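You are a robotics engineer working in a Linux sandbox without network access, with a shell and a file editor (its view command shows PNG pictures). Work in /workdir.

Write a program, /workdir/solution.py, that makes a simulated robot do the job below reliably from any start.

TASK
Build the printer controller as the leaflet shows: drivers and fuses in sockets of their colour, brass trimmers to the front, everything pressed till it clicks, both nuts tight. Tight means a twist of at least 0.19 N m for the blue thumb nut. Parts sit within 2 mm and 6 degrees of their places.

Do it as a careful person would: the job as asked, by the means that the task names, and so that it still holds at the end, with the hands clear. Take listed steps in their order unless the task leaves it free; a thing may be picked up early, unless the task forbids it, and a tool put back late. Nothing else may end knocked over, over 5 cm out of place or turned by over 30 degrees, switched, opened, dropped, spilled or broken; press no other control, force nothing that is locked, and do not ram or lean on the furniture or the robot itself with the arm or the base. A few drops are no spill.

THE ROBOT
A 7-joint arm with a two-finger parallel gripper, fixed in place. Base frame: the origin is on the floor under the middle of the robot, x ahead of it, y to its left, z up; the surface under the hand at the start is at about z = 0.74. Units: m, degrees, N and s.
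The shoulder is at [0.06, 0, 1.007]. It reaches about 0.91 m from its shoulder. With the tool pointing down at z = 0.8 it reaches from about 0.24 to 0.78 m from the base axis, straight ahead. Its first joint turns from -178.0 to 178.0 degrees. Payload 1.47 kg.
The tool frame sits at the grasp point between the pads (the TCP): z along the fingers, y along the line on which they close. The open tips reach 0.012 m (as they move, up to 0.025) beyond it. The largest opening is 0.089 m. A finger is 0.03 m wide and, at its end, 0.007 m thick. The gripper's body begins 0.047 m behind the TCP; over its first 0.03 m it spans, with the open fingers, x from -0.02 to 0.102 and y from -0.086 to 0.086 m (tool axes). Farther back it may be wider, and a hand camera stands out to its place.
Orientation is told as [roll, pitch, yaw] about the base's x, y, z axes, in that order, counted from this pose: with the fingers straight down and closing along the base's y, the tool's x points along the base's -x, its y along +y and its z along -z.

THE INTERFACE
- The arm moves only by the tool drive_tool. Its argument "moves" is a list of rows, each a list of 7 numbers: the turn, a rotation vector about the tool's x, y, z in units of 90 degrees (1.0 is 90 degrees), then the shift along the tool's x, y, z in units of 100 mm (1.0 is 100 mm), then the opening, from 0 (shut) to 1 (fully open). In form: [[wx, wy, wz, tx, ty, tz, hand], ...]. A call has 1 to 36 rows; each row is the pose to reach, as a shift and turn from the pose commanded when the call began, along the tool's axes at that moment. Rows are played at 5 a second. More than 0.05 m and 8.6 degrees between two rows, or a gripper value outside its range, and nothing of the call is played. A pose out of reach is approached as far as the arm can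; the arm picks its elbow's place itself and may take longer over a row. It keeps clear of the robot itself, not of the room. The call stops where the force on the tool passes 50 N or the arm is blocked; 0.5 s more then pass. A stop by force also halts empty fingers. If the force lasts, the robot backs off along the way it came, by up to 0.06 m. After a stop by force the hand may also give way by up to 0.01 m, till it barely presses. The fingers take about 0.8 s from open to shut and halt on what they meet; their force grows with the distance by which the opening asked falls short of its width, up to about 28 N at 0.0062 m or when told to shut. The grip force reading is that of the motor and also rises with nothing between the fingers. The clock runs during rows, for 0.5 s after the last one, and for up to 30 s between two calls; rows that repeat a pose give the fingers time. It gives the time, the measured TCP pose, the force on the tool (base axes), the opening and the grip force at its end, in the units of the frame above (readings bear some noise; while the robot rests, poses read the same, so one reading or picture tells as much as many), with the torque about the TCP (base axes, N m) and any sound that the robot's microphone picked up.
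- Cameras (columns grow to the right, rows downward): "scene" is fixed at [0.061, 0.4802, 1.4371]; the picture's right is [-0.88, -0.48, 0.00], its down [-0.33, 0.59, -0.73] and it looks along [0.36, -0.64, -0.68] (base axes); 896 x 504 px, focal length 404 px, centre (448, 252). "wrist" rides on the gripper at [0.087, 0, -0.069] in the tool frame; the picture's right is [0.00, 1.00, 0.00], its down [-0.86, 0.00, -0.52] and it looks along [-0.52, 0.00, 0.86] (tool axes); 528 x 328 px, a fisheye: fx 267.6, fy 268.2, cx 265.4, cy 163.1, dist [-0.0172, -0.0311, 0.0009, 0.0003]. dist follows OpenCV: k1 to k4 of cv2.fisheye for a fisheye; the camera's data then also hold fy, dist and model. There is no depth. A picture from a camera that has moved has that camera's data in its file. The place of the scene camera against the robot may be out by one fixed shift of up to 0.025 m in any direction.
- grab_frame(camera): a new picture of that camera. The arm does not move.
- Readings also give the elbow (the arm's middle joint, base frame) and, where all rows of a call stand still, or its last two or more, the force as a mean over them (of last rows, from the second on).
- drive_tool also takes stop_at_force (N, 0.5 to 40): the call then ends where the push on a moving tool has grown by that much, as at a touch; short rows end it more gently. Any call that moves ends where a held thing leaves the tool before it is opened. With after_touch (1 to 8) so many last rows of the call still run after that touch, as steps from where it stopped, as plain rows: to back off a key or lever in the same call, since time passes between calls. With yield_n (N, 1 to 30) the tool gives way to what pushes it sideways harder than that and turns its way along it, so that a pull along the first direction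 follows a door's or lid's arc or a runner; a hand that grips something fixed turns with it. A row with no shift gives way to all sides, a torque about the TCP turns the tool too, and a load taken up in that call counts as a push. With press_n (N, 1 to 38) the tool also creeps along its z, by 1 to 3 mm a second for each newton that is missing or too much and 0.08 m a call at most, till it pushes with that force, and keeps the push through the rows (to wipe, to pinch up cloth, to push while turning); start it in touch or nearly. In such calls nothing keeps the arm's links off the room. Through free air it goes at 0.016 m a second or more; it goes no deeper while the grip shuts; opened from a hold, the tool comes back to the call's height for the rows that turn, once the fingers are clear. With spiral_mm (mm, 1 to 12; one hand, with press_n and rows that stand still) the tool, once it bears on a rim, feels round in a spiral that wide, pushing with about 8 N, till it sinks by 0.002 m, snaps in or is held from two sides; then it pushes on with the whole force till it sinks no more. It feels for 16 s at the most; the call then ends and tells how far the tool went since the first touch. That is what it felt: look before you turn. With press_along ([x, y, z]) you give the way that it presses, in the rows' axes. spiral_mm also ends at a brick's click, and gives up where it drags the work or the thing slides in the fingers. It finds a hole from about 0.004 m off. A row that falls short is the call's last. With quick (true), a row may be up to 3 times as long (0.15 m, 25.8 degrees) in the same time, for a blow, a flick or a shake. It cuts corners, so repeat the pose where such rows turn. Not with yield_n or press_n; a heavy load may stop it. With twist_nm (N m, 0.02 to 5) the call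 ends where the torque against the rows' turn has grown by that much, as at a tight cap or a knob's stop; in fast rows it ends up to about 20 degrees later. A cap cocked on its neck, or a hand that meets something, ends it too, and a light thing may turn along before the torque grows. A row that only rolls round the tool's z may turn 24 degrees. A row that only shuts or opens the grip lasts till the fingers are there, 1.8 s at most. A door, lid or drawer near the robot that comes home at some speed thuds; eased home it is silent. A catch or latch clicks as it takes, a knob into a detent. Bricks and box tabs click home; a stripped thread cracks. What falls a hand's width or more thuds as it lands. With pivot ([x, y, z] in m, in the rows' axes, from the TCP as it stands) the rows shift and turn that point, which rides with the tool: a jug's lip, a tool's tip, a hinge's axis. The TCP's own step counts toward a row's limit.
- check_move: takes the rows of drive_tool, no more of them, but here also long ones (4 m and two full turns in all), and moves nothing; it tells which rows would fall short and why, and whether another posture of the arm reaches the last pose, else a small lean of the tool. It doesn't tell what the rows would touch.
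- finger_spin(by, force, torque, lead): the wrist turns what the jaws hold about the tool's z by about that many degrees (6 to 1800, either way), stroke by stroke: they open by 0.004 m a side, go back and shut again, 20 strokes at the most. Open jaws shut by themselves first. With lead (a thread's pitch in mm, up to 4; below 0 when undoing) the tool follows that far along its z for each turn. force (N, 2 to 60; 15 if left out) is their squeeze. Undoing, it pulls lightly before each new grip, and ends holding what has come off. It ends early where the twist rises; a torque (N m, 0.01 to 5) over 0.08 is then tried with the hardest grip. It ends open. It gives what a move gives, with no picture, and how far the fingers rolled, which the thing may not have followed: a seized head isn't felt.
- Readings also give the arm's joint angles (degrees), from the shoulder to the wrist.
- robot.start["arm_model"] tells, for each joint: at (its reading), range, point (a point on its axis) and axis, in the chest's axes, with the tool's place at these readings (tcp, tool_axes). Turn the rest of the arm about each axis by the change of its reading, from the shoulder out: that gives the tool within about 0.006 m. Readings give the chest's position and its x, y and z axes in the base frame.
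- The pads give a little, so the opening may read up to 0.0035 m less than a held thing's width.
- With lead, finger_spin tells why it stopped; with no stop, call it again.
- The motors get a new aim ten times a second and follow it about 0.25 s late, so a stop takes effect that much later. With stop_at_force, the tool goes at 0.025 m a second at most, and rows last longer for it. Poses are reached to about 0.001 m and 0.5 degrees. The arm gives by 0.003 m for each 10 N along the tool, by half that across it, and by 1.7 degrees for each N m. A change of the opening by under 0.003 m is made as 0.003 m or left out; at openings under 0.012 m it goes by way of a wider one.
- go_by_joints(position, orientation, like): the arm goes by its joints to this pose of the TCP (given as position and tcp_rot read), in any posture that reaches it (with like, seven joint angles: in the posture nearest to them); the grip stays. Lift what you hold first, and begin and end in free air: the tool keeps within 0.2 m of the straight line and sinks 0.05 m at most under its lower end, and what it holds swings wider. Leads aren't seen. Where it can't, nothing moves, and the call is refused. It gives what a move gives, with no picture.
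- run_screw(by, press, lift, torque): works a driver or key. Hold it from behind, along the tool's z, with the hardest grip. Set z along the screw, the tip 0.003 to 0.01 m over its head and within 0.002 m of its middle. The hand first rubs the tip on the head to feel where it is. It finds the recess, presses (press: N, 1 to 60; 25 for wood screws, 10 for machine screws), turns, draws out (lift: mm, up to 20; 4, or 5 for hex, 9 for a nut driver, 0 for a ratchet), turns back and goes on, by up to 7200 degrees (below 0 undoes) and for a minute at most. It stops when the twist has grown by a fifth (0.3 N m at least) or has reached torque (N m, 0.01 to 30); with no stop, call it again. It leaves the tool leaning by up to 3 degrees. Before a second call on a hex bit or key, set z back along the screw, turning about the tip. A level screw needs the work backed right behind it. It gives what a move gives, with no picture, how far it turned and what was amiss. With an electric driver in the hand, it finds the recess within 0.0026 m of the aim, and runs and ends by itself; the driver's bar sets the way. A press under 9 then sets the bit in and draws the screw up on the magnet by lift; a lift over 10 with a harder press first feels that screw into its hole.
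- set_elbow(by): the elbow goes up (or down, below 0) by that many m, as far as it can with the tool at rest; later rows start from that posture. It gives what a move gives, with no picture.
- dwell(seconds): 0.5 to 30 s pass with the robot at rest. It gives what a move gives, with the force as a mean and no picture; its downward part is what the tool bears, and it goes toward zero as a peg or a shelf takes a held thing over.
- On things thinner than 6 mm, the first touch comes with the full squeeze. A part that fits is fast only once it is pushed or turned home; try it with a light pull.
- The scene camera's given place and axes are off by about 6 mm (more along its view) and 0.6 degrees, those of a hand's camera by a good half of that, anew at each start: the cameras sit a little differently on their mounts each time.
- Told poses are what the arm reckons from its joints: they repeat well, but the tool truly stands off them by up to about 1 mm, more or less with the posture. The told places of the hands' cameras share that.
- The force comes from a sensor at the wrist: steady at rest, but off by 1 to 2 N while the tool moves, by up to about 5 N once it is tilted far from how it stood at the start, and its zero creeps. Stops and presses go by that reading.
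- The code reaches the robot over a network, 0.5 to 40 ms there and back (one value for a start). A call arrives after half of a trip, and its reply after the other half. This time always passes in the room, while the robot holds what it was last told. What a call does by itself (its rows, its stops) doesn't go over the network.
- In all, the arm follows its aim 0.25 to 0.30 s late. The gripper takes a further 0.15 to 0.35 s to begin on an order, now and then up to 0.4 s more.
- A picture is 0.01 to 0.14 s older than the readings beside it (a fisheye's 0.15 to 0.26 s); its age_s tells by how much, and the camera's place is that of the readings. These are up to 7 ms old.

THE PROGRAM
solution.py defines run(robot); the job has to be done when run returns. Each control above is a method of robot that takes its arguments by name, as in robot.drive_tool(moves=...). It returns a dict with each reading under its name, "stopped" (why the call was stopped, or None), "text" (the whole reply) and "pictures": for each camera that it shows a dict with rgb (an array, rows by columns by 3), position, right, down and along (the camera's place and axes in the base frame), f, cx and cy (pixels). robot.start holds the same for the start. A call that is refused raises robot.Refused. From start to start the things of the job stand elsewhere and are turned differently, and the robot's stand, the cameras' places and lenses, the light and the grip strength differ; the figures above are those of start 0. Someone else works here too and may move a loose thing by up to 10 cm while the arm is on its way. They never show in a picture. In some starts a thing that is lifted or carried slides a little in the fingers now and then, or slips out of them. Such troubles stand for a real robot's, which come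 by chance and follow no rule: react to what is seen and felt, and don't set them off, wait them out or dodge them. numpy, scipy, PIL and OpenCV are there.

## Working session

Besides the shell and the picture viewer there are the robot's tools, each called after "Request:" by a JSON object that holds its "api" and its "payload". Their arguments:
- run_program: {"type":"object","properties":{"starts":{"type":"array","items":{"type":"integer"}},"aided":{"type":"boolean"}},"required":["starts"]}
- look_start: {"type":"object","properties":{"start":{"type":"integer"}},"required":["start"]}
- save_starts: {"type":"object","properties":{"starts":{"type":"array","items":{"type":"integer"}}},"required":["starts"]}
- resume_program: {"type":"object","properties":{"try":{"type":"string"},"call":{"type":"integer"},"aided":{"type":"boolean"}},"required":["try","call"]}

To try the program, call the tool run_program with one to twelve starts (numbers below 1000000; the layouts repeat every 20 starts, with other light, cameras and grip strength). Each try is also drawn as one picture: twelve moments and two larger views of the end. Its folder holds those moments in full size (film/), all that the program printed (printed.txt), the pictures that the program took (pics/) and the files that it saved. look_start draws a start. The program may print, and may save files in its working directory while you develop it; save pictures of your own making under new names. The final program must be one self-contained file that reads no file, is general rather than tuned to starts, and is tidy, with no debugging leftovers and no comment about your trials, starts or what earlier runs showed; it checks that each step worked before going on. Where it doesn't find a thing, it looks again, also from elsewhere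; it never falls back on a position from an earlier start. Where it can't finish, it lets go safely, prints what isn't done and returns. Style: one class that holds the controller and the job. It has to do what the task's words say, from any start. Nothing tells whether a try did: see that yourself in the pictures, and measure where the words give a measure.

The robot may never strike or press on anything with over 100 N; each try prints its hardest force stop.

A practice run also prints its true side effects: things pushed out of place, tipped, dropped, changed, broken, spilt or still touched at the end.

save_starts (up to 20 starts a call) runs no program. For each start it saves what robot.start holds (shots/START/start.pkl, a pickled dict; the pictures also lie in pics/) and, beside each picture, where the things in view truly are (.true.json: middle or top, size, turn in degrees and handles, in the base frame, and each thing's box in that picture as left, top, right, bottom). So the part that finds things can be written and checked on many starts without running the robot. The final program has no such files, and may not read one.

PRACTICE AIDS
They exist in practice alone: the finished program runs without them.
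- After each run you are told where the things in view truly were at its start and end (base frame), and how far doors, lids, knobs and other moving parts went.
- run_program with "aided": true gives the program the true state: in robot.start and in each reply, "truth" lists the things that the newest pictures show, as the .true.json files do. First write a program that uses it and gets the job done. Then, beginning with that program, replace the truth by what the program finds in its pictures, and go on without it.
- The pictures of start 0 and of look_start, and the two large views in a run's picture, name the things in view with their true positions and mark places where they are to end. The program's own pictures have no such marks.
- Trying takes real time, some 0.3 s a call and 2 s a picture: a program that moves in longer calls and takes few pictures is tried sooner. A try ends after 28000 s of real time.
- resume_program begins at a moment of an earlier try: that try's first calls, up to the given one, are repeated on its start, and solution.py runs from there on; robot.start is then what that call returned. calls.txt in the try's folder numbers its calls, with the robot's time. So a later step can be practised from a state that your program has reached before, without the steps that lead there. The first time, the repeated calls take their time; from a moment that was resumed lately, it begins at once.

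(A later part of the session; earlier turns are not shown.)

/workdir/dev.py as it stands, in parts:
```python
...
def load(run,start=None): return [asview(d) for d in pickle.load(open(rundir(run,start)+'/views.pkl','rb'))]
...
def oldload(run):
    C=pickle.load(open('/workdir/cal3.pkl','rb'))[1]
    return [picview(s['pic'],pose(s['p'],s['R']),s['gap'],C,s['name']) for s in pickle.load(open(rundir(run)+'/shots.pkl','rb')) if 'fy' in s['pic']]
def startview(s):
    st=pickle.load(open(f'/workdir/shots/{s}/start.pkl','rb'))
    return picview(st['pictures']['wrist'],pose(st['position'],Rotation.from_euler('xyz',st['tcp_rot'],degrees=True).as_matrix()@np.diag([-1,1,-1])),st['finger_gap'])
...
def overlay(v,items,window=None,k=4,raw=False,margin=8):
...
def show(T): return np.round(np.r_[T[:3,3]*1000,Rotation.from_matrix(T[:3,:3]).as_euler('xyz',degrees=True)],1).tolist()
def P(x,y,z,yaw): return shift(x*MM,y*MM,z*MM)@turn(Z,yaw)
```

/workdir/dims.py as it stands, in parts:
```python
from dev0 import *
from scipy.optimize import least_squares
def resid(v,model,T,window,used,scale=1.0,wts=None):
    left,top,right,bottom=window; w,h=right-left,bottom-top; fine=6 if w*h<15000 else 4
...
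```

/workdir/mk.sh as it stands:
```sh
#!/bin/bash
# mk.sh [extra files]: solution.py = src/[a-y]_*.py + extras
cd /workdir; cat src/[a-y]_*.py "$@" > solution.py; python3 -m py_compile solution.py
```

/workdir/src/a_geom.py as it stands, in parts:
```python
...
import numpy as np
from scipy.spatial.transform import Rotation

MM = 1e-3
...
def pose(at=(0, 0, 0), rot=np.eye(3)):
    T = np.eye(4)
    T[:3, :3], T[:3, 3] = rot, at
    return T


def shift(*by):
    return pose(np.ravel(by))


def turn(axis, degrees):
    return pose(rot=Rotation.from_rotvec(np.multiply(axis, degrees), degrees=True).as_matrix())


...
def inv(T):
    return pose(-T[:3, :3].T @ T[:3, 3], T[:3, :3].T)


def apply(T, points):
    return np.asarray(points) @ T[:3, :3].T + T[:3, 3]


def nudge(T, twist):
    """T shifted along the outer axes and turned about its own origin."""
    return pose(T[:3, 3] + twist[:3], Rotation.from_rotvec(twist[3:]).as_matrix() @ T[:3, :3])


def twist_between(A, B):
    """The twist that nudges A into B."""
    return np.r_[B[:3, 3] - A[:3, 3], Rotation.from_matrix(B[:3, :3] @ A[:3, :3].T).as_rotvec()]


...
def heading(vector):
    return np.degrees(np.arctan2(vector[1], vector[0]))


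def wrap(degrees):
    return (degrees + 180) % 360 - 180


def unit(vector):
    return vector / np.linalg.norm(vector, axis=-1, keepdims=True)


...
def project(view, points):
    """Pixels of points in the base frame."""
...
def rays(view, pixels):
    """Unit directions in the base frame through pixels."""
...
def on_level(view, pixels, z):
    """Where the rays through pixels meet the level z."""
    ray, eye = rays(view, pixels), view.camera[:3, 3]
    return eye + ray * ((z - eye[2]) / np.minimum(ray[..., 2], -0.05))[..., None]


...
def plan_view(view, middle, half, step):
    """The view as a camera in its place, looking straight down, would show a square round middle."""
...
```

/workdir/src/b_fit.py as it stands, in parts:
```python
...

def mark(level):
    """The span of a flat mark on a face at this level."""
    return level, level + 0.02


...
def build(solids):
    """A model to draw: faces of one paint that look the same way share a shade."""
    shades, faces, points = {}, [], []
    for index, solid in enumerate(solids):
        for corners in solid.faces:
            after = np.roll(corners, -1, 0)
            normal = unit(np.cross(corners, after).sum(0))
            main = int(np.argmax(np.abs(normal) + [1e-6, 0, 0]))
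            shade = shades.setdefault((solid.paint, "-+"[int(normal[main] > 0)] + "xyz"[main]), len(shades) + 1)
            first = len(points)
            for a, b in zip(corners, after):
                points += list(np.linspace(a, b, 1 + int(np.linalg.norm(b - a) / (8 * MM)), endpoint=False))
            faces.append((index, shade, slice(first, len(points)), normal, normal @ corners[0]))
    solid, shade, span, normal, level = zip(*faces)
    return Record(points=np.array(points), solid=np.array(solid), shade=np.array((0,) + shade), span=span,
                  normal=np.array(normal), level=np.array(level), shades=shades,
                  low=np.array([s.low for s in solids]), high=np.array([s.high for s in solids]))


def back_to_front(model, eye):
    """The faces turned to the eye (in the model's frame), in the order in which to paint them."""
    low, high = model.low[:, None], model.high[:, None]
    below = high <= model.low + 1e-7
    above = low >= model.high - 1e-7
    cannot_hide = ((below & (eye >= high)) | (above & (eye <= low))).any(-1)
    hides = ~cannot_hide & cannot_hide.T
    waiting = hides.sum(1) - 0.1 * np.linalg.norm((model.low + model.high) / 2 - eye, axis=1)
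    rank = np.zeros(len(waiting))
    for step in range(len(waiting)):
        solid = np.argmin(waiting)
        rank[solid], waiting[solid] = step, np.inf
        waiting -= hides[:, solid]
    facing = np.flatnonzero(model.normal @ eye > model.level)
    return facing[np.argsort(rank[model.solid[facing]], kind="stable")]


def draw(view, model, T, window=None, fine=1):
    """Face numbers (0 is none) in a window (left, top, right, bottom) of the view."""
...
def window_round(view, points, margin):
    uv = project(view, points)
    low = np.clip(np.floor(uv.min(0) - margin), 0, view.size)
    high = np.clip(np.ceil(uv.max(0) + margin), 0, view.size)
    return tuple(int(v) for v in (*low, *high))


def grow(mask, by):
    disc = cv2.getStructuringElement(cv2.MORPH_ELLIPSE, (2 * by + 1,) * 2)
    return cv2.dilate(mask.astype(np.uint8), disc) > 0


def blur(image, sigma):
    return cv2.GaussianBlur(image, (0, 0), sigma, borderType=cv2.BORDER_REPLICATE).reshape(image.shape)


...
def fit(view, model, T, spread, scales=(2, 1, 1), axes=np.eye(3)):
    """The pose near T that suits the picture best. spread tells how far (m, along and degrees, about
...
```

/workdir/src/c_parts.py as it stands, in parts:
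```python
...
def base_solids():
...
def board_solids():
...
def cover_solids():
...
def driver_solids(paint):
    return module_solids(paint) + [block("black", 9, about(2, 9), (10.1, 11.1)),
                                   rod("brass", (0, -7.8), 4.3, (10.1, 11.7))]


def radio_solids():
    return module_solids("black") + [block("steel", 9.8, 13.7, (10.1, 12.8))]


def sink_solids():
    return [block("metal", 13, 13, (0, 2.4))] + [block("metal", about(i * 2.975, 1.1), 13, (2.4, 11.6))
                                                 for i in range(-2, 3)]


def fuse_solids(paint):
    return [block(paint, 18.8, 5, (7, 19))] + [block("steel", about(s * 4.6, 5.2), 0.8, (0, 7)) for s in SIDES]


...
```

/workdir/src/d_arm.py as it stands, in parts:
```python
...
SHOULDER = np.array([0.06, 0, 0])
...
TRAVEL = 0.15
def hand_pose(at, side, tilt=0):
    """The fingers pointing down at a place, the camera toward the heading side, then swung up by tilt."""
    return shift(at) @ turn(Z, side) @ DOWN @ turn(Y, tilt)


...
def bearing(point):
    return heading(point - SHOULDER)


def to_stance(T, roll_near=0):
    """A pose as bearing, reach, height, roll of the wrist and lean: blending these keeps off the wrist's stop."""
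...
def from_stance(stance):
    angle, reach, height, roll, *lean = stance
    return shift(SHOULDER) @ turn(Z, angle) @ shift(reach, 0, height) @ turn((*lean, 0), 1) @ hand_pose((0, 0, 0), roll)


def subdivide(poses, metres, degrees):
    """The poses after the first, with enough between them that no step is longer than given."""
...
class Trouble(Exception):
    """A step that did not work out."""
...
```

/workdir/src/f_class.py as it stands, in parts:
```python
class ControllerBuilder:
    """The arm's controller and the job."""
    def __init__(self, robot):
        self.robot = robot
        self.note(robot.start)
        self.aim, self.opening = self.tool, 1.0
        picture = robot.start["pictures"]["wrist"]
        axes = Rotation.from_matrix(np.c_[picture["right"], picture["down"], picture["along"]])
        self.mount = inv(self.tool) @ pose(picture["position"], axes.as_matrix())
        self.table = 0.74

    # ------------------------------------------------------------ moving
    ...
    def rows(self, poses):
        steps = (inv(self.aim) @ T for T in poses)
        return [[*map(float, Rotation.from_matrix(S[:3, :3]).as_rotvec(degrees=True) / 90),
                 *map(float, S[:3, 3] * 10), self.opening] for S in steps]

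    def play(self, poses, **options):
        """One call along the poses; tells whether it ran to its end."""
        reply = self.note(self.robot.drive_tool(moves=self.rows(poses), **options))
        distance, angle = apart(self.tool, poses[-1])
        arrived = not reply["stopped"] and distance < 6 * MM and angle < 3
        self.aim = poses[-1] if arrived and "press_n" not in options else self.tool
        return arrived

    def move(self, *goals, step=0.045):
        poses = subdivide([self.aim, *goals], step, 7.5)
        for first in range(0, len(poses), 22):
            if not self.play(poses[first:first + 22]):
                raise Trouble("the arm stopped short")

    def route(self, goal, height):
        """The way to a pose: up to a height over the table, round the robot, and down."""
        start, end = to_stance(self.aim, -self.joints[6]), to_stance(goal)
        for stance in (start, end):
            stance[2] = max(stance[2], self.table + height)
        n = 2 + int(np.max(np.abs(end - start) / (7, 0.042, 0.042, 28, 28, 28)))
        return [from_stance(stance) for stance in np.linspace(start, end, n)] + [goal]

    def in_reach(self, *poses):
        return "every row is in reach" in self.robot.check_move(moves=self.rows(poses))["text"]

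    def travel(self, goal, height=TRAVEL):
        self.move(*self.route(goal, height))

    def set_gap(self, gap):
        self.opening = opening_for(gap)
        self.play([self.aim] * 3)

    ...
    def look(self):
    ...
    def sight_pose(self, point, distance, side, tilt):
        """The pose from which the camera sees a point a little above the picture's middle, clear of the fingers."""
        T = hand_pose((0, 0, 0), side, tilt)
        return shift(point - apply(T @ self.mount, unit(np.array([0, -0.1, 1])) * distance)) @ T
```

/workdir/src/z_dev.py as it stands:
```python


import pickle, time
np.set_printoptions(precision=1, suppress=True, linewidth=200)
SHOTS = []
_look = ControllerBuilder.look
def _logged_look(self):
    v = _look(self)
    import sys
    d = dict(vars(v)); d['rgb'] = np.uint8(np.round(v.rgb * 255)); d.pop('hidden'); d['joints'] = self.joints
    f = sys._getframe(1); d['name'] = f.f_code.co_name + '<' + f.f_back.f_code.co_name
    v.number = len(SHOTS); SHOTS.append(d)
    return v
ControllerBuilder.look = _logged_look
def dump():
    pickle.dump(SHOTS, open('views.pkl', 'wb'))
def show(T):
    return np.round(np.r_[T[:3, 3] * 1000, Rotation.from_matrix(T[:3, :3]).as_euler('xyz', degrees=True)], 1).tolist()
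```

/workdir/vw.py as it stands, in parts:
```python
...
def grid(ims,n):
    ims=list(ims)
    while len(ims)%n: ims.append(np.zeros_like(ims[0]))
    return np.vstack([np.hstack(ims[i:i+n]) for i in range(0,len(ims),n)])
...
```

View /workdir/v/a.png

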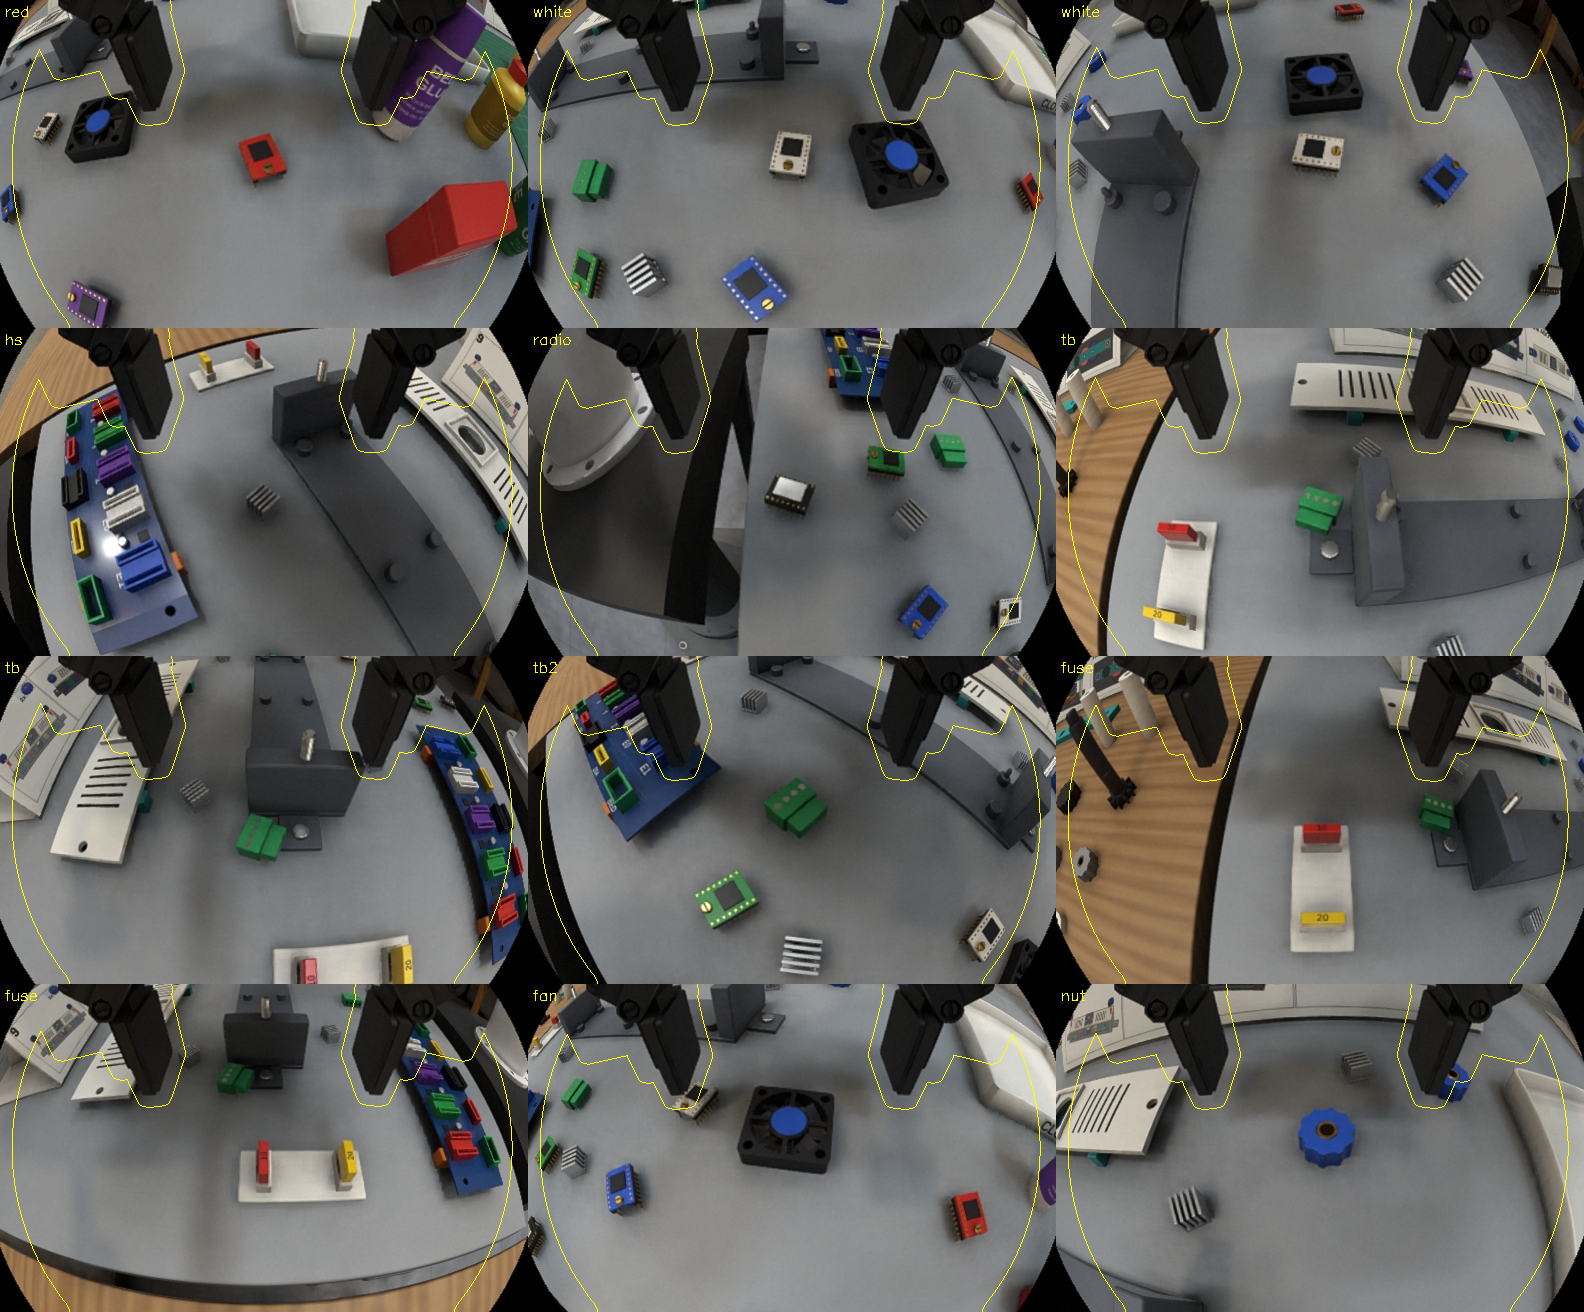

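```bash
cd /workdir && python3 - <<'E'
from dev import *
from collections import defaultdict
vs=oldload('004')+oldload('005')[:8]+oldload('006')
items=[(driver_solids('red'),P(311,-287,740,-70)),(driver_solids('green'),P(274,-49,740,-100)),(driver_solids('purple'),P(239,-215,740,168)),(driver_solids('white'),P(336,-143,740,-100)),(driver_solids('blue'),P(279,-130,740,-49)),
(sink_solids(),P(490,-131,740,117)),(sink_solids(),P(279,-83,740,38)),(sink_solids(),P(365,45,740,-71)),(radio_solids(),P(221,-70,740,70)),(fuse_solids('red'),P(425,180,745,-90)),(fuse_solids('yellow'),P(381,180,745,-90)),
(base_solids(),P(423.7,-24.65,740,-90)),(board_solids(),P(279.3,102,752,-88.2)),(cover_solids(),P(545.2,11.1,752,-91.7))]
for s,T in items:
    m=build(s); acc=defaultdict(list); n=0; sc=[]
    for v in vs:
        uv=project(v,T[:3,3]); d=np.linalg.norm(T[:3,3]-v.camera[:3,3])
        if np.abs(uv-v.centre)[0]>190 or np.abs(uv-v.centre)[1]>140 or d>0.3: continue
        r=fit(v,m,T,[.003,.003,.0003,.1,.1,3],(2,1))
        if r is None or r.sight<0.6: continue
        sc.append(r.score)
        if r.score<0.6: continue
        tab=np.median(v.rgb[~v.hidden],0)
        w=window_round(v,apply(T,m.points),8); loc=v.rgb[w[1]:w[3],w[0]:w[2]][draw(v,m,r.pose,w)==0]; tab=np.median(loc,0)
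        for k,c in r.colours.items():
            if k and r.areas[k]>8: acc[(k[0],'top' if k[1]=='+z' else 'side')].append(c/tab)
    print(show(T)[:2],len(sc),np.round(np.percentile(sc,[0,50,100]),2),'; '.join(f"{k[0]} {k[1]} {np.round(np.median(c,0),2)} L{np.round(np.percentile(np.mean(c,1),[10,90]),1)}" for k,c in acc.items()))
print(tab)
E
```

```text
[311.0, -287.0] 6 [0.63 0.73 0.82] red top [1.42 0.44 0.38] L[0.6 0.9]; red side [0.87 0.42 0.42] L[0.4 0.8]; black top [0.27 0.24 0.23] L[0.2 0.3]; black side [0.58 0.24 0.24] L[0.2 0.7]; brass top [1.03 0.69 0.41] L[0.6 0.8]; brass side [0.87 0.56 0.38] L[0.4 0.8]
[274.0, -49.0] 13 [0.58 0.76 0.88] green top [0.56 1.2  0.72] L[0.7 0.9]; green side [0.4  0.76 0.51] L[0.3 0.7]; black top [0.26 0.32 0.31] L[0.2 0.4]; black side [0.3  0.4  0.32] L[0.2 0.6]; brass top [0.96 0.82 0.45] L[0.6 1.4]; brass side [0.6  0.65 0.43] L[0.3 0.7]
[239.0, -215.0] 3 [0.57 0.67 0.76] purple top [0.75 0.47 1.02] L[0.7 0.8]; purple side [0.55 0.4  0.72] L[0.4 0.6]; black top [0.21 0.18 0.27] L[0.2 0.2]; black side [0.29 0.23 0.34] L[0.2 0.3]; brass top [0.79 0.61 0.5 ] L[0.5 0.8]; brass side [0.53 0.44 0.41] L[0.2 0.7]
[336.0, -143.0] 13 [0.79 0.88 0.92] white top [1.99 1.93 1.85] L[1.8 2.1]; white side [1.44 1.42 1.34] L[1.  1.8]; black top [0.31 0.29 0.26] L[0.2 0.5]; black side [0.41 0.4  0.38] L[0.3 1.3]; brass top [1.1  0.95 0.67] L[0.6 1.2]; brass side [0.73 0.62 0.47] L[0.4 0.9]
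[279.0, -130.0] 13 [0.62 0.73 0.88] blue top [0.48 0.71 1.34] L[0.8 1. ]; blue side [0.34 0.49 0.93] L[0.5 0.8]; black top [0.31 0.31 0.36] L[0.2 0.4]; black side [0.18 0.24 0.41] L[0.2 0.5]; brass top [0.99 0.8  0.75] L[0.6 1.8]; brass side [0.41 0.39 0.38] L[0.3 0.7]
[490.0, -131.0] 11 [0.42 0.75 0.8 ] metal top [1.47 1.44 1.41] L[1.1 2.2]; metal side [0.43 0.41 0.4 ] L[0.1 0.9]
[279.0, -83.0] 13 [0.56 0.72 0.89] metal top [1.7  1.6  1.51] L[0.8 2. ]; metal side [0.52 0.52 0.51] L[0.3 1.2]
[365.0, 45.0] 21 [0.48 0.67 0.91] metal top [1.78 1.72 1.71] L[1.4 2.4]; metal side [0.41 0.42 0.42] L[0.3 0.6]
[221.0, -70.0] 7 [0.28 0.79 0.93] black top [0.2  0.21 0.23] L[0.2 0.3]; black side [0.31 0.33 0.32] L[0.2 0.6]; brass top [1.02 0.85 0.61] L[0.5 1.2]; brass side [0.63 0.57 0.47] L[0.2 0.6]; steel top [1.06 1.01 0.95] L[0.9 1.9]; steel side [0.5  0.45 0.41] L[0.2 0.6]
[425.0, 180.0] 14 [0.33 0.6  0.69] red top [0.94 0.1  0.04] L[0.3 0.5]; red side [0.44 0.17 0.14] L[0.  0.7]; steel side [1.33 1.34 1.3 ] L[1.  1.7]
[381.0, 180.0] 13 [0.33 0.5  0.62] yellow top [1.39 1.18 0.24] L[0.9 1. ]; yellow side [0.55 0.43 0.19] L[0.2 0.7]; steel side [1.31 1.32 1.33] L[1.3 1.3]
[423.7, -24.6] 25 [0.48 0.67 0.79] slate top [0.71 0.71 0.73] L[0.6 0.8]; slate side [0.4  0.39 0.41] L[0.3 0.6]; steel top [1.29 1.24 1.21] L[0.8 1.7]; steel side [0.87 0.84 0.78] L[0.3 1.6]
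[279.3, 102.0] 16 [0.67 0.75 0.81] navy top [0.39 0.51 0.76] L[0.4 0.8]; navy side [0.47 0.43 0.49] L[0.4 1. ]; black top [0.36 0.36 0.41] L[0.3 0.5]; red top [1.58 0.61 0.58] L[0.6 1.1]; red side [0.38 0.15 0.22] L[0.1 0.5]; dark red top [0.71 0.15 0.14] L[-0.1  0.5]; green top [0.72 1.31 0.87] L[0.8 1.1]; green side [0.18 0.42 0.32] L[0.2 0.6]; dark green top [0.14 0.47 0.21] L[0.2 0.6]; purple top [0.87 0.62 1.19] L[0.8 1.1]; purple side [0.37 0.27 0.55] L[0.2 0.8]; dark purple top [0.33 0.22 0.52] L[0.2 0.5]; white top [1.67 1.65 1.61] L[1.5 2.1]; white side [0.7  0.71 0.74] L[0.4 1. ]; dark white top [0.72 0.71 0.7 ] L[0.6 0.8]; blue top [0.5  0.7  1.19] L[0.7 1.1]; blue side [0.14 0.27 0.58] L[0.2 0.6]; dark blue top [0.12 0.25 0.58] L[0.3 0.4]; black side [0.17 0.18 0.29] L[0.1 0.4]; steel top [1.65 1.63 1.63] L[1.4 2.1]; steel side [0.38 0.4  0.5 ] L[0.3 0.6]; yellow top [1.83 1.67 0.69] L[1.1 1.6]; yellow side [0.63 0.57 0.29] L[0.2 0.7]; dark yellow top [0.93 0.75 0.28] L[0.4 0.9]; pine top [0.66 1.26 0.92] L[0.7 1.1]; pine side [0.14 0.38 0.33] L[0.  0.6]; dark black top [0.05 0.05 0.1 ] L[-0.1  0.1]
[545.2, 11.1] 15 [0.56 0.8  0.9 ] white top [2.07 2.04 1.93] L[1.8 2.4]; white side [1.2  1.17 1.11] L[0.9 1.7]; steel top [0.64 0.61 0.56] L[0.4 0.7]; black top [0.5  0.46 0.41] L[0.3 0.8]; teal top [0.63 0.74 0.69] L[0.6 0.8]
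[0.43 0.44 0.43]
```

```bash
cd /workdir && cat > src/e_find.py <<'E'


# ---------------------------------------------------------------- finding things by their looks

PAINTS = dict(red=(1.35, 0.35, 0.3), green=(0.45, 1.15, 0.62), purple=(0.78, 0.45, 1.05), white=(2, 1.95, 1.85),
              blue=(0.42, 0.66, 1.35), yellow=(1.6, 1.35, 0.3), black=(0.26, 0.26, 0.27), brass=(1.15, 0.9, 0.5),
              metal=(1.7, 1.7, 1.7), steel=(1.3, 1.3, 1.3), slate=(0.62, 0.62, 0.65), navy=(0.28, 0.42, 0.72),
              pine=(0.4, 1, 0.6), teal=(0.4, 0.8, 0.75))
TABLE_GREY = 0.45


def face_colours(model, T):
    """The colours to be expected of the table and of each face."""
    colours = np.full((len(model.shade), 3), TABLE_GREY, np.float32)
    upward = np.r_[1, np.maximum(model.normal @ T[2, :3], 0)]
    for (paint, _), shade in model.shades.items():
        here, dim = model.shade == shade, 0.3 if paint == "metal" else 0.55
        light = (dim + (1 - dim) * upward[here, None]) * (0.4 if paint.startswith("dark") else 1)
        colours[here] *= light * PAINTS[paint.split()[-1]]
    return colours


def tones(rgb):
    """Logarithmic colours, with hue counting for more than brightness."""
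    logs = np.log(rgb + 0.05)
    return 1.7 * logs - 0.7 * logs.mean(-1, keepdims=True)


def likeness(plan, model, T, margin=3):
    """How like the model (1 is exactly) the plan looks, for each shift of T; and the shift of the first entry."""
    window = left, top, right, bottom = window_round(plan, apply(T, model.points), margin + 1)
    faces = draw(plan, model, T, window, 3)
    drawn = cv2.resize(face_colours(model, T)[faces], (right - left, bottom - top), interpolation=cv2.INTER_AREA)
    mask = grow(faces[1::3, 1::3] > 0, margin).astype(np.float32)
    wanted = tones(blur(drawn, plan.softness))
    wanted = (wanted - wanted[mask > 0].mean(0)) * mask[..., None]
    seen = tones(plan.rgb)
    seen[plan.hidden] = np.median(seen, axis=(0, 1))

    def slide(image, kernel):
        return cv2.matchTemplate(np.ascontiguousarray(image), kernel, cv2.TM_CCORR)

    spread = slide((seen ** 2).sum(2), mask) - sum(slide(seen[..., c], mask) ** 2 for c in range(3)) / mask.sum()
    return 2 * slide(seen, wanted) / (spread + (wanted ** 2).sum()), np.array([-left, -top])


def best_matches(plan, model, poses):
    """Each of the poses, shifted to where it suits the plan best, as (likeness, pose), the best first."""
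    found = []
    for T in poses:
        scores, first = likeness(plan, model, T)
        _, score, _, at = cv2.minMaxLoc(scores)
        found.append((score, shift(*(first + at) * (plan.step, -plan.step), 0) @ T))
    return sorted(found, key=lambda match: -match[0])
E
cat > t.py <<'E'
from dev import *
base=build(base_solids()); ims=[]
vs=load('009',0)+load('009',13)+[startview(s) for s in range(18)]
for v in vs:
    t=time.time()
    mid=on_level(v,v.centre,0.742)
    plan=plan_view(v,mid,0.45,0.004)
    f=best_matches(plan,base,[shift(mid[0],mid[1],0.74)@turn(Z,a) for a in range(-180,0,6)])
    t1=time.time()-t
    r=fit(v,base,f[0][1],[.01,.01,.0003,.1,.1,5],(3,2,1))
    print(round(f[0][0],2),show(f[0][1]),r and (show(r.pose),round(r.score,2),round(r.sight,2)),round(t1,2),round(time.time()-t,2))
    ims.append(overlay(plan,[(base,f[0][1])],(0,0,*plan.size),1))
cv2.imwrite('v/a.png',grid(ims,6))
E
python3 t.py
```

```text
0.76 [423.2, -28.7, 740.0, 0.0, 0.0, -90.0] ([421.4, -24.9, 739.8, 0.0, 0.0, -89.9], np.float64(0.75), np.float64(1.0)) 0.34 0.47
0.54 [607.1, -12.1, 740.0, 0.0, 0.0, -90.0] ([610.7, -12.0, 740.0, 0.0, -0.0, -91.0], np.float64(0.24), np.float64(1.0)) 0.32 0.46
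0.57 [423.7, -27.3, 740.0, 0.0, 0.0, -90.0] ([421.7, -24.1, 739.8, -0.0, -0.1, -90.0], np.float64(0.75), np.float64(0.78)) 0.33 0.43
0.46 [454.2, -527.1, 740.0, 0.0, 0.0, -180.0] ([447.2, -527.7, 740.0, -0.0, 0.0, -179.4], np.float64(0.42), np.float64(1.0)) 0.34 0.46
0.55 [424.7, -28.9, 740.0, 0.0, 0.0, -90.0] ([423.2, -28.8, 739.8, 0.0, -0.1, -89.9], np.float64(0.54), np.float64(0.92)) 0.34 0.44
0.51 [151.9, -635.0, 740.0, 0.0, 0.0, -90.0] ([161.8, -634.1, 740.0, -0.0, -0.0, -90.2], np.float64(0.23), np.float64(1.0)) 0.34 0.46
0.73 [426.4, -30.3, 740.0, 0.0, 0.0, -90.0] ([425.1, -25.3, 739.8, -0.0, -0.0, -90.0], np.float64(0.65), np.float64(1.0)) 0.36 0.48
0.62 [453.8, 367.0, 740.0, 0.0, 0.0, -48.0] ([462.0, 356.1, 740.2, -0.1, 0.0, -45.2], np.float64(0.69), np.float64(1.0)) 0.34 0.5
0.76 [419.9, 70.4, 740.0, 0.0, 0.0, -90.0] ([420.6, 75.6, 740.0, -0.0, 0.0, -89.8], np.float64(0.62), np.float64(1.0)) 0.36 0.45
0.55 [526.3, -83.4, 740.0, 0.0, 0.0, -48.0] ([526.5, -77.9, 740.0, -0.0, 0.0, -45.0], np.float64(0.28), np.float64(0.98)) 0.36 0.57
0.82 [346.3, 451.3, 740.0, 0.0, 0.0, -42.0] ([346.4, 453.2, 739.5, -0.1, 0.0, -45.2], np.float64(0.76), np.float64(1.0)) 0.34 0.45
0.54 [471.7, 80.1, 740.0, 0.0, 0.0, -90.0] ([471.0, 75.9, 739.6, -0.0, -0.1, -89.3], np.float64(0.65), np.float64(1.0)) 0.35 0.45
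0.81 [382.0, 419.8, 740.0, 0.0, 0.0, -42.0] ([383.0, 420.2, 739.5, -0.1, 0.2, -45.0], np.float64(0.75), np.float64(1.0)) 0.35 0.47
0.63 [414.6, 391.9, 740.0, 0.0, 0.0, -48.0] ([417.7, 388.2, 739.9, -0.0, -0.0, -45.0], np.float64(0.32), np.float64(1.0)) 0.34 0.54
0.78 [275.6, 461.7, 740.0, 0.0, 0.0, -48.0] ([282.3, 455.8, 739.5, -0.1, 0.0, -45.6], np.float64(0.6), np.float64(1.0)) 0.36 0.51
0.73 [379.7, 357.3, 740.0, 0.0, 0.0, -48.0] ([380.5, 353.4, 740.2, 0.0, -0.0, -45.3], np.float64(0.41), np.float64(1.0)) 0.36 0.6
0.76 [276.5, 455.4, 740.0, 0.0, 0.0, -42.0] ([276.1, 456.7, 739.6, -0.1, 0.1, -45.0], np.float64(0.67), np.float64(1.0)) 0.36 0.48
0.53 [467.0, -35.2, 740.0, 0.0, 0.0, -90.0] ([467.7, -24.8, 740.0, 0.1, 0.1, -89.9], np.float64(0.49), np.float64(1.0)) 0.37 0.64
0.55 [378.6, 424.8, 740.0, 0.0, 0.0, -42.0] ([389.3, 419.2, 739.7, -0.1, -0.0, -44.8], np.float64(0.47), np.float64(1.0)) 0.37 0.58
0.47 [336.3, -218.0, 740.0, 0.0, 0.0, -30.0] ([337.6, -220.4, 740.0, 0.0, -0.0, -33.4], np.float64(0.1), np.float64(1.0)) 0.38 0.65
0.72 [472.0, 17.0, 740.0, 0.0, 0.0, -90.0] ([471.8, 25.1, 739.2, -0.1, 0.1, -89.9], np.float64(0.47), np.float64(1.0)) 0.35 0.54
0.81 [342.2, 461.4, 740.0, 0.0, 0.0, -48.0] ([349.2, 453.8, 740.1, -0.2, -0.1, -45.4], np.float64(0.72), np.float64(1.0)) 0.37 0.53
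0.76 [469.9, 20.6, 740.0, 0.0, 0.0, -90.0] ([471.5, 22.1, 738.6, -0.1, 0.0, -89.6], np.float64(0.64), np.float64(1.0)) 0.37 0.59
0.8 [376.8, 435.1, 740.0, 0.0, 0.0, -48.0] ([382.9, 426.8, 739.8, 0.0, -0.0, -45.4], np.float64(0.65), np.float64(1.0)) 0.37 0.53
```

```bash
cd /workdir && python3 - <<'E'
s=open('src/f_class.py').read()
s=s.replace('''        self.mount = inv(self.tool) @ pose(picture["position"], axes.as_matrix())
        self.table = 0.74
''','''        self.mount = self.told_mount = inv(self.tool) @ pose(picture["position"], axes.as_matrix())
        self.table = 0.74
        self.base = None
''')
s+='''
    def go_see(self, point, distance, sides, tilts):
        """Looks at a point from the first of these stances that is in reach, else from farther out."""
        outward = unit((point - SHOULDER) * (1, 1, 0))
        for away, side, tilt in itertools.product((0, 0.05, -0.05, 0.1), sides, tilts):
            T = self.sight_pose(point + away * outward, distance, side, tilt)
            if abs(to_stance(T)[3]) < 160 and self.in_reach(*self.route(T, TRAVEL)):
                self.travel(T)
                return self.look()
        raise Trouble("no stance to look from")

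    # ------------------------------------------------------------ getting to know the bench

    def find_large(self, view, model, point, half):
        """The likeness and pose of a large flat thing near a point, with its front toward the robot."""
        poses = [shift(point) @ turn(Z, bearing(point) - 180 + yaw) for yaw in range(0, 180, 5)]
        return best_matches(plan_view(view, point, half, half / 110), model, poses)[0]

    def find_base(self):
        first = bearing(self.tool[:3, 3])
        guesses = []
        for angle in first + np.array([0, 45, -45, 90, -90, 22, -22]):
            if abs(angle) > 135:
                continue
            point = SHOULDER + apply(turn(Z, angle), (0.42, 0, self.table))
            guesses.append(self.find_large(self.go_see(point, 0.45, [angle], [25, 10]), BASE, point, 0.45))
            likeness, T = max(guesses, key=lambda guess: guess[0])
            if likeness > 0.72 - 0.04 * len(guesses):
                guesses = [(0, G) if G is T else (score, G) for score, G in guesses]
                view = self.go_see(T[:3, 3], 0.28, [bearing(T[:3, 3])], [25, 10])
                likeness, T = self.find_large(view, BASE, T[:3, 3], 0.22)
                result = fit(view, BASE, T, (0.01, 0.01, 0.002, 0.1, 0.1, 5), (3, 2, 1))
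                if likeness > 0.62 and result and result.score > 0.5:
                    return level(result.pose, self.table)
        raise Trouble("the base was not found")

    def calibrate(self, model, T):
        """Looks at a fixed thing from all round: tells its pose, and sets how the camera really sits on the hand."""
        stances = ((-135, 0, 0.23), (-90, 25, 0.2), (-45, 0, 0.23), (0, 10, 0.21), (45, 0, 0.23), (90, 25, 0.2),
                   (135, 0, 0.23))
        views = [self.go_see(T[:3, 3], distance, [bearing(T[:3, 3]) + roll], [tilt]) for roll, tilt, distance in stances]
        self.mount, T = solve_mount(views, model, T, self.mount, self.told_mount)
        return T

    def survey(self):
        back = heading(self.base[:3, 1])
        spots = [(x * s, y) for y, s in ((0.14, 1), (0, -1), (-0.15, 1)) for x in (-0.24, -0.08, 0.08, 0.24)]
        return [self.go_see(apply(self.base, (x + 0.04, y, 0)), 0.25, [back, back + 80, back - 80], [25, 12])
                for x, y in spots]
'''
open('src/f_class.py','w').write(s)
s=open('src/a_geom.py').read()
s=s.replace('''def wrap(degrees):''','''def level(T, z):
    """T set level at a height."""
    return shift(*T[:2, 3], z) @ turn(Z, heading(T[:3, 0]))


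def wrap(degrees):''')
s=s.replace("from scipy.spatial.transform","from scipy.optimize import least_squares\nfrom scipy.spatial.transform")
open('src/a_geom.py','w').write(s)
s=open('src/b_fit.py').read()
s=s.replace("def mark(level):","def mark(height):").replace('at this level."""\n    return level, level + 0.02','at this height."""\n    return height, height + 0.02')
s=s.replace("solid, shade, span, normal, level = zip(*faces)","solid, shade, span, normal, offset = zip(*faces)").replace("level=np.array(level)","offset=np.array(offset)").replace("model.level","model.offset")
s+='''

def solve_mount(views, model, T, mount, told):
    """The camera's mount and the pose of a level thing at T's height that make all views of it agree."""
    arm_error = np.diag(np.r_[[0.3 * MM] * 3, [0.0015] * 3] ** 2)
    doubt = np.r_[[4 * MM] * 3, [0.008] * 3, 1, 1, 0.05 * MM, 0.001, 0.001, 1]
    for scales in ((4, 3, 2), (2, 1), (1,)):
        sightings = []
        for view in views:
            view.camera = view.tool @ mount
            result = fit(view, model, T, np.multiply((2 * MM,) * 3 + (0.4,) * 3, scales[0]), scales)
            if result:
                weight = np.linalg.inv(np.linalg.inv(result.information + np.eye(6)) + arm_error)
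                sightings.append((view.tool, inv(view.camera) @ result.pose, np.linalg.cholesky(weight).T))

        def misses(x):
            return np.concatenate([x / doubt] + [w @ twist_between(nudge(T, x[6:]), tool @ nudge(told, x[:6]) @ seen)
                                                 for tool, seen, w in sightings])

        x = least_squares(misses, np.zeros(12), x_scale=MM, loss="soft_l1").x
        mount, T = nudge(told, x[:6]), level(nudge(T, x[6:]), T[2, 3])
    return mount, T
'''
open('src/b_fit.py','w').write(s)
open('src/c_parts.py','a').write('''

BASE, BOARD, COVER = build(base_solids()), build(board_solids()), build(cover_solids())
''')
E
cat > x1.py <<'E'
def run(robot):
    b=ControllerBuilder(robot)
    try:
        b.base=b.find_base(); b0=show(b.base)
        b.base=b.calibrate(BASE,b.base)
        tw=twist_between(b.told_mount,b.mount)
        b.survey()
        pickle.dump((b.base,b.mount),open('cal.pkl','wb'))
        zs=[]; b.set_gap(0.022)
        for x,side in ((-0.045,90),(-0.045,0),(0.045,-90)):
            T=hand_pose(apply(b.base,(x,0,0.0041+0.0253+0.005)),heading(b.base[:3,1])+side)
            b.travel(T,0.11)
            b.play(subdivide([T,shift(0,0,-0.009)@T],0.0006,5),stop_at_force=2.5)
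            zs.append(round((b.tool[2,3]-0.74-0.0041-0.0253)*1000,1))
        b.move(shift(0,0,0.1)@b.tool)
        print(len(SHOTS),show(b.base),tw[:3]*1000,np.round(np.degrees(tw[3:]),2).tolist(),'touch',zs)
    finally: dump()
E
./mk.sh src/z_dev.py x1.py
```

```text
(no output)
```

Request:
{"api": "run_program", "payload": {"starts": [0,3]}}

```text
start 0: the program ran to its end; ended at 120 s after 95 calls; force stops 0; side effects: none; picture: runs/010_start0/film.png
truly, at the start (base frame, m): controller cover middle [0.545, 0.011, 0.756], turned -92.0 degrees; controller board middle [0.279, 0.102, 0.757], turned -88.0 degrees; red stepper driver middle [0.311, -0.287, 0.746], turned -70.0 degrees; green stepper driver middle [0.274, -0.049, 0.746], turned -100.0 degrees; purple stepper driver middle [0.239, -0.215, 0.746], turned 168.0 degrees; white stepper driver middle [0.336, -0.143, 0.746], turned -100.0 degrees; blue stepper driver middle [0.279, -0.13, 0.746], turned -49.0 degrees; small heat sink middle [0.49, -0.131, 0.746], turned 117.0 degrees; small heat sink middle [0.574, -0.206, 0.746], turned 21.0 degrees; small heat sink middle [0.484, 0.078, 0.746], turned -46.0 degrees; small heat sink middle [0.279, -0.083, 0.746], turned 38.0 degrees; small heat sink middle [0.365, 0.045, 0.746], turned -71.0 degrees; radio module middle [0.221, -0.07, 0.747], turned -20.0 degrees; red fuse middle [0.425, 0.18, 0.755], turned -90.0 degrees; yellow fuse middle [0.381, 0.18, 0.755], turned -90.0 degrees; green terminal block middle [0.444, 0.108, 0.747], turned 69.0 degrees
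truly, at the end (base frame, m): controller cover middle [0.545, 0.011, 0.756], turned -92.0 degrees; controller board middle [0.279, 0.102, 0.757], turned -88.0 degrees; red stepper driver middle [0.311, -0.287, 0.746], turned -70.0 degrees; green stepper driver middle [0.274, -0.049, 0.746], turned -100.0 degrees; purple stepper driver middle [0.239, -0.215, 0.746], turned 168.0 degrees; white stepper driver middle [0.336, -0.143, 0.746], turned -100.0 degrees; blue stepper driver middle [0.279, -0.13, 0.746], turned -49.0 degrees; small heat sink middle [0.49, -0.131, 0.746], turned 117.0 degrees; small heat sink middle [0.574, -0.206, 0.746], turned 21.0 degrees; small heat sink middle [0.484, 0.078, 0.746], turned -46.0 degrees; small heat sink middle [0.279, -0.083, 0.746], turned 38.0 degrees; small heat sink middle [0.365, 0.045, 0.746], turned -71.0 degrees; radio module middle [0.221, -0.07, 0.747], turned -20.0 degrees; red fuse middle [0.425, 0.18, 0.755], turned -90.0 degrees; yellow fuse middle [0.381, 0.18, 0.755], turned -90.0 degrees; green terminal block middle [0.444, 0.108, 0.747], turned 69.0 degrees
21 [423.0, -24.9, 740.0, 0.0, 0.0, -89.7] [ 4.7 -0.   1.6] [0.02, -0.39, -0.16] touch [np.float64(-0.3), np.float64(-0.2), np.float64(-0.1)]

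start 3: the program crashed; ended at 33 s after 30 calls; force stops 0; side effects: none; picture: runs/010_start3/film.png
truly, at the start (base frame, m): controller cover middle [0.479, 0.51, 0.756], turned -45.0 degrees; controller board middle [0.192, 0.389, 0.757], turned -48.0 degrees; red stepper driver middle [0.532, 0.226, 0.746], turned -28.0 degrees; green stepper driver middle [0.296, 0.292, 0.746], turned -47.0 degrees; purple stepper driver middle [0.443, 0.124, 0.746], turned -31.0 degrees; white stepper driver middle [0.396, 0.313, 0.746], turned -65.0 degrees; blue stepper driver middle [0.369, 0.254, 0.746], turned -51.0 degrees; small heat sink middle [0.454, 0.449, 0.746], turned -3.0 degrees; small heat sink middle [0.526, 0.332, 0.746], turned 140.0 degrees; small heat sink middle [0.554, 0.383, 0.746], turned 107.0 degrees; small heat sink middle [0.596, 0.329, 0.746], turned -67.0 degrees; small heat sink middle [0.271, 0.238, 0.746], turned -176.0 degrees; radio module middle [0.366, 0.516, 0.747], turned 69.0 degrees; red fuse middle [0.244, 0.569, 0.755], turned -45.0 degrees; yellow fuse middle [0.213, 0.538, 0.755], turned -45.0 degrees; green terminal block middle [0.249, 0.462, 0.745], turned -30.0 degrees
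truly, at the end (base frame, m): controller cover middle [0.479, 0.51, 0.756], turned -45.0 degrees; controller board middle [0.192, 0.389, 0.757], turned -48.0 degrees; red stepper driver middle [0.532, 0.226, 0.746], turned -28.0 degrees; green stepper driver middle [0.296, 0.292, 0.746], turned -47.0 degrees; purple stepper driver middle [0.443, 0.124, 0.746], turned -31.0 degrees; white stepper driver middle [0.396, 0.313, 0.746], turned -65.0 degrees; blue stepper driver middle [0.369, 0.254, 0.746], turned -51.0 degrees; small heat sink middle [0.454, 0.449, 0.746], turned -3.0 degrees; small heat sink middle [0.526, 0.332, 0.746], turned 140.0 degrees; small heat sink middle [0.554, 0.383, 0.746], turned 107.0 degrees; small heat sink middle [0.596, 0.329, 0.746], turned -67.0 degrees; small heat sink middle [0.271, 0.238, 0.746], turned -176.0 degrees; radio module middle [0.366, 0.516, 0.747], turned 69.0 degrees; red fuse middle [0.244, 0.569, 0.755], turned -45.0 degrees; yellow fuse middle [0.213, 0.538, 0.755], turned -45.0 degrees; green terminal block middle [0.249, 0.462, 0.745], turned -30.0 degrees
Traceback (most recent call last):
  File "solution.py", line 744, in run
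    b.base=b.find_base(); b0=show(b.base)
           ~~~~~~~~~~~^^
  File "solution.py", line 699, in find_base
    guesses.append(self.find_large(self.go_see(point, 0.45, [angle], [25, 10]), BASE, point, 0.45))
                                   ~~~~~~~~~~~^^^^^^^^^^^^^^^^^^^^^^^^^^^^^^^^
  File "solution.py", line 683, in go_see
    raise Trouble("no stance to look from")
<run_path>.Trouble: no stance to look from
```

```bash
cd /workdir && cat > t.py <<'E'
from dev import *
vs=load('010',3); ims=[]
for v in vs:
    print(v.name,to_stance(v.tool),v.joints)
    half=0.45 if v.camera[2,3]>1.1 else 0.22
    mid=on_level(v,rays(v,v.centre)*0+v.centre,0.74) if 0 else on_level(v,v.centre+(0,-26.7),0.74)
    plan=plan_view(v,mid,half,half/110)
    f=best_matches(plan,BASE,[shift(mid)@turn(Z,a) for a in range(-180,0,5)])
    r=fit(v,BASE,f[0][1],[.01,.01,.002,.1,.1,5],(3,2,1))
    print(round(f[0][0],2),show(f[0][1]),r and (show(r.pose),round(r.score,2),round(r.sight,2)))
    ims.append(overlay(plan,[(BASE,f[0][1])],(0,0,219,219),2))
cv2.imwrite('v/a.png',grid(ims,3))
E
python3 t.py
```

```text
go_see<find_base [  3.58   0.37   1.09   0.1   -0.05 -25.1 ] [28.5, -43.1, -18.2, 139.8, -19.1, 57.7, 15.5]
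0.46 [696.3, -113.2, 740.0, 0.0, 0.0, -45.0] ([689.6, -107.4, 740.3, -0.0, -0.0, -45.2], np.float64(0.61), np.float64(1.0))
go_see<find_base [ 48.6    0.37   1.09  -0.    -0.   -24.9 ] [54.9, -40.6, -4.7, 140.3, -4.7, 55.4, 3.8]
0.77 [386.1, 424.9, 740.0, 0.0, 0.0, -45.0] ([384.9, 422.5, 746.0, 0.0, 0.0, -45.2], np.float64(0.76), np.float64(1.0))
go_see<find_base [ 52.45   0.49   0.92   0.05   0.02 -25.  ] [58.9, -6.0, -6.6, 141.8, -1.9, 19.1, 1.4]
0.62 [382.8, 421.2, 740.0, 0.0, 0.0, -45.0] ([384.6, 421.0, 746.6, 0.2, -0.0, -45.0], np.float64(0.78), np.float64(1.0))
go_see<find_base [-41.29   0.37   1.09   0.11   0.14 -24.9 ] [-3.4, -46.5, -26.7, 138.7, -28.6, 61.7, 23.3]
0.54 [645.6, -206.5, 740.0, 0.0, 0.0, -45.0] ([658.2, -202.4, 740.5, -0.0, -0.0, -45.0], np.float64(0.45), np.float64(1.0))
go_see<find_base [ 93.56   0.37   1.09  -0.16  -0.07 -25.2 ] [78.7, -41.5, 11.1, 140.3, 11.3, 55.8, -9.1]
0.4 [42.0, 76.9, 740.0, 0.0, 0.0, -10.0] ([48.1, 84.3, 739.7, -0.0, -0.0, -7.4], np.float64(0.16), np.float64(1.0))
```

View /workdir/v/a.png

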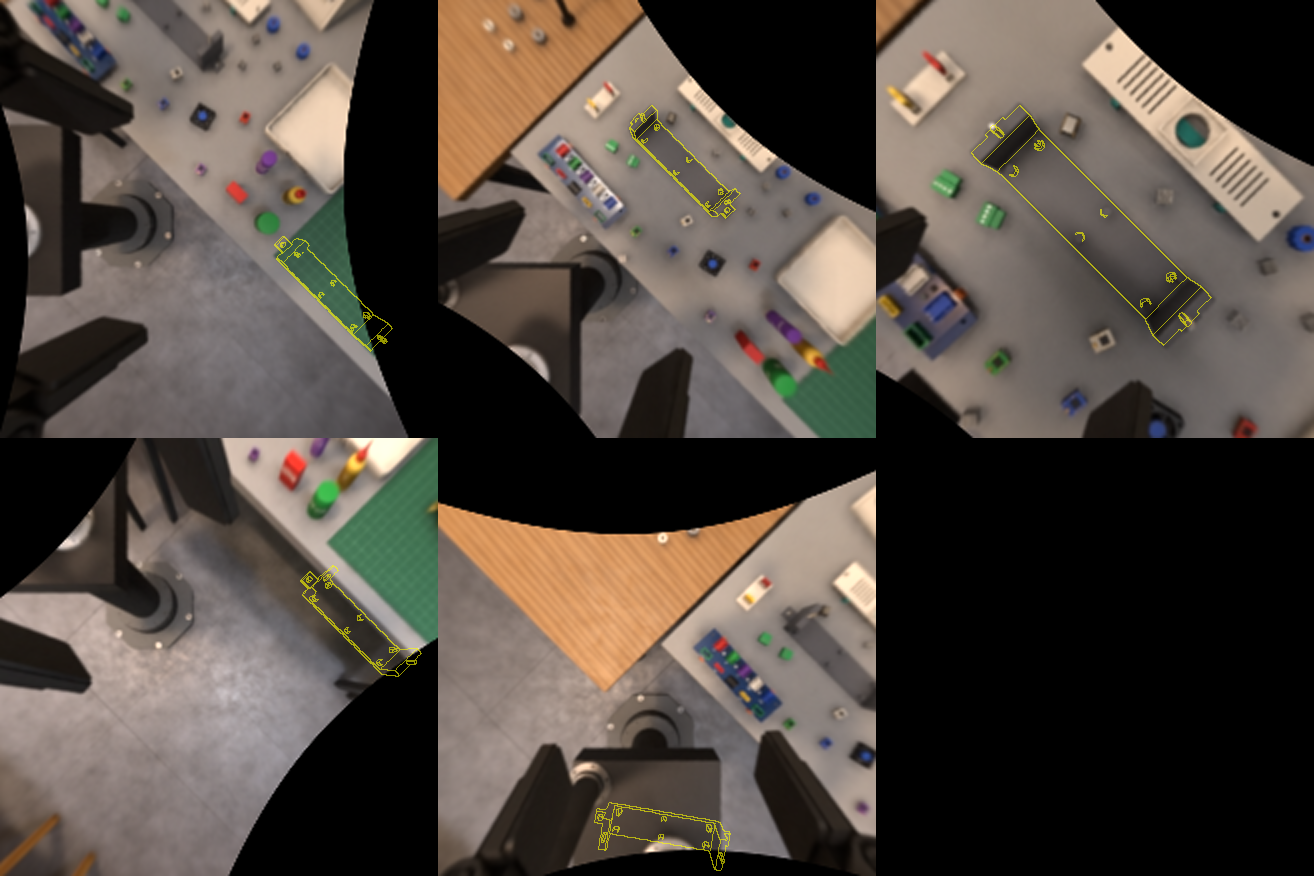

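```bash
cd /workdir && python3 - <<'E'
s=open('src/f_class.py').read()
s=s.replace("if likeness > 0.62 and result and result.score > 0.5:","if result and min(likeness, result.score) > 0.45 and likeness + result.score > 1.2:")
open('src/f_class.py','w').write(s)
s=open('x1.py').read()
s=s.replace("        print(len(SHOTS)","""        b.set_gap(0.089)
        if robot.start['position'][1]<0.025:
          b.travel(from_stance([10,0.4,0.95,-150,0,0]))
          for roll in (0,25,35,100,150):
            r=b.route(from_stance([10,0.4,0.95,roll,0,0]),TRAVEL); print(roll,len(r),robot.check_move(moves=b.rows(r))['text'][:200])
          b.travel(from_stance([93,0.37,1.09,0,0,-25]))
          r=b.route(from_stance([-86,0.37,1.09,0,0,-25]),TRAVEL); print(len(r),robot.check_move(moves=b.rows(r))['text'][:300])
        print(len(SHOTS)""").replace("zs.append(round((b.tool[2,3]-0.74-0.0041-0.0253)*1000,1))","zs.append(round(float(b.tool[2,3]-0.74-0.0041-0.0253)*1000,1))")
open('x1.py','w').write(s)
E
./mk.sh src/z_dev.py x1.py
```

```text
(no output)
```

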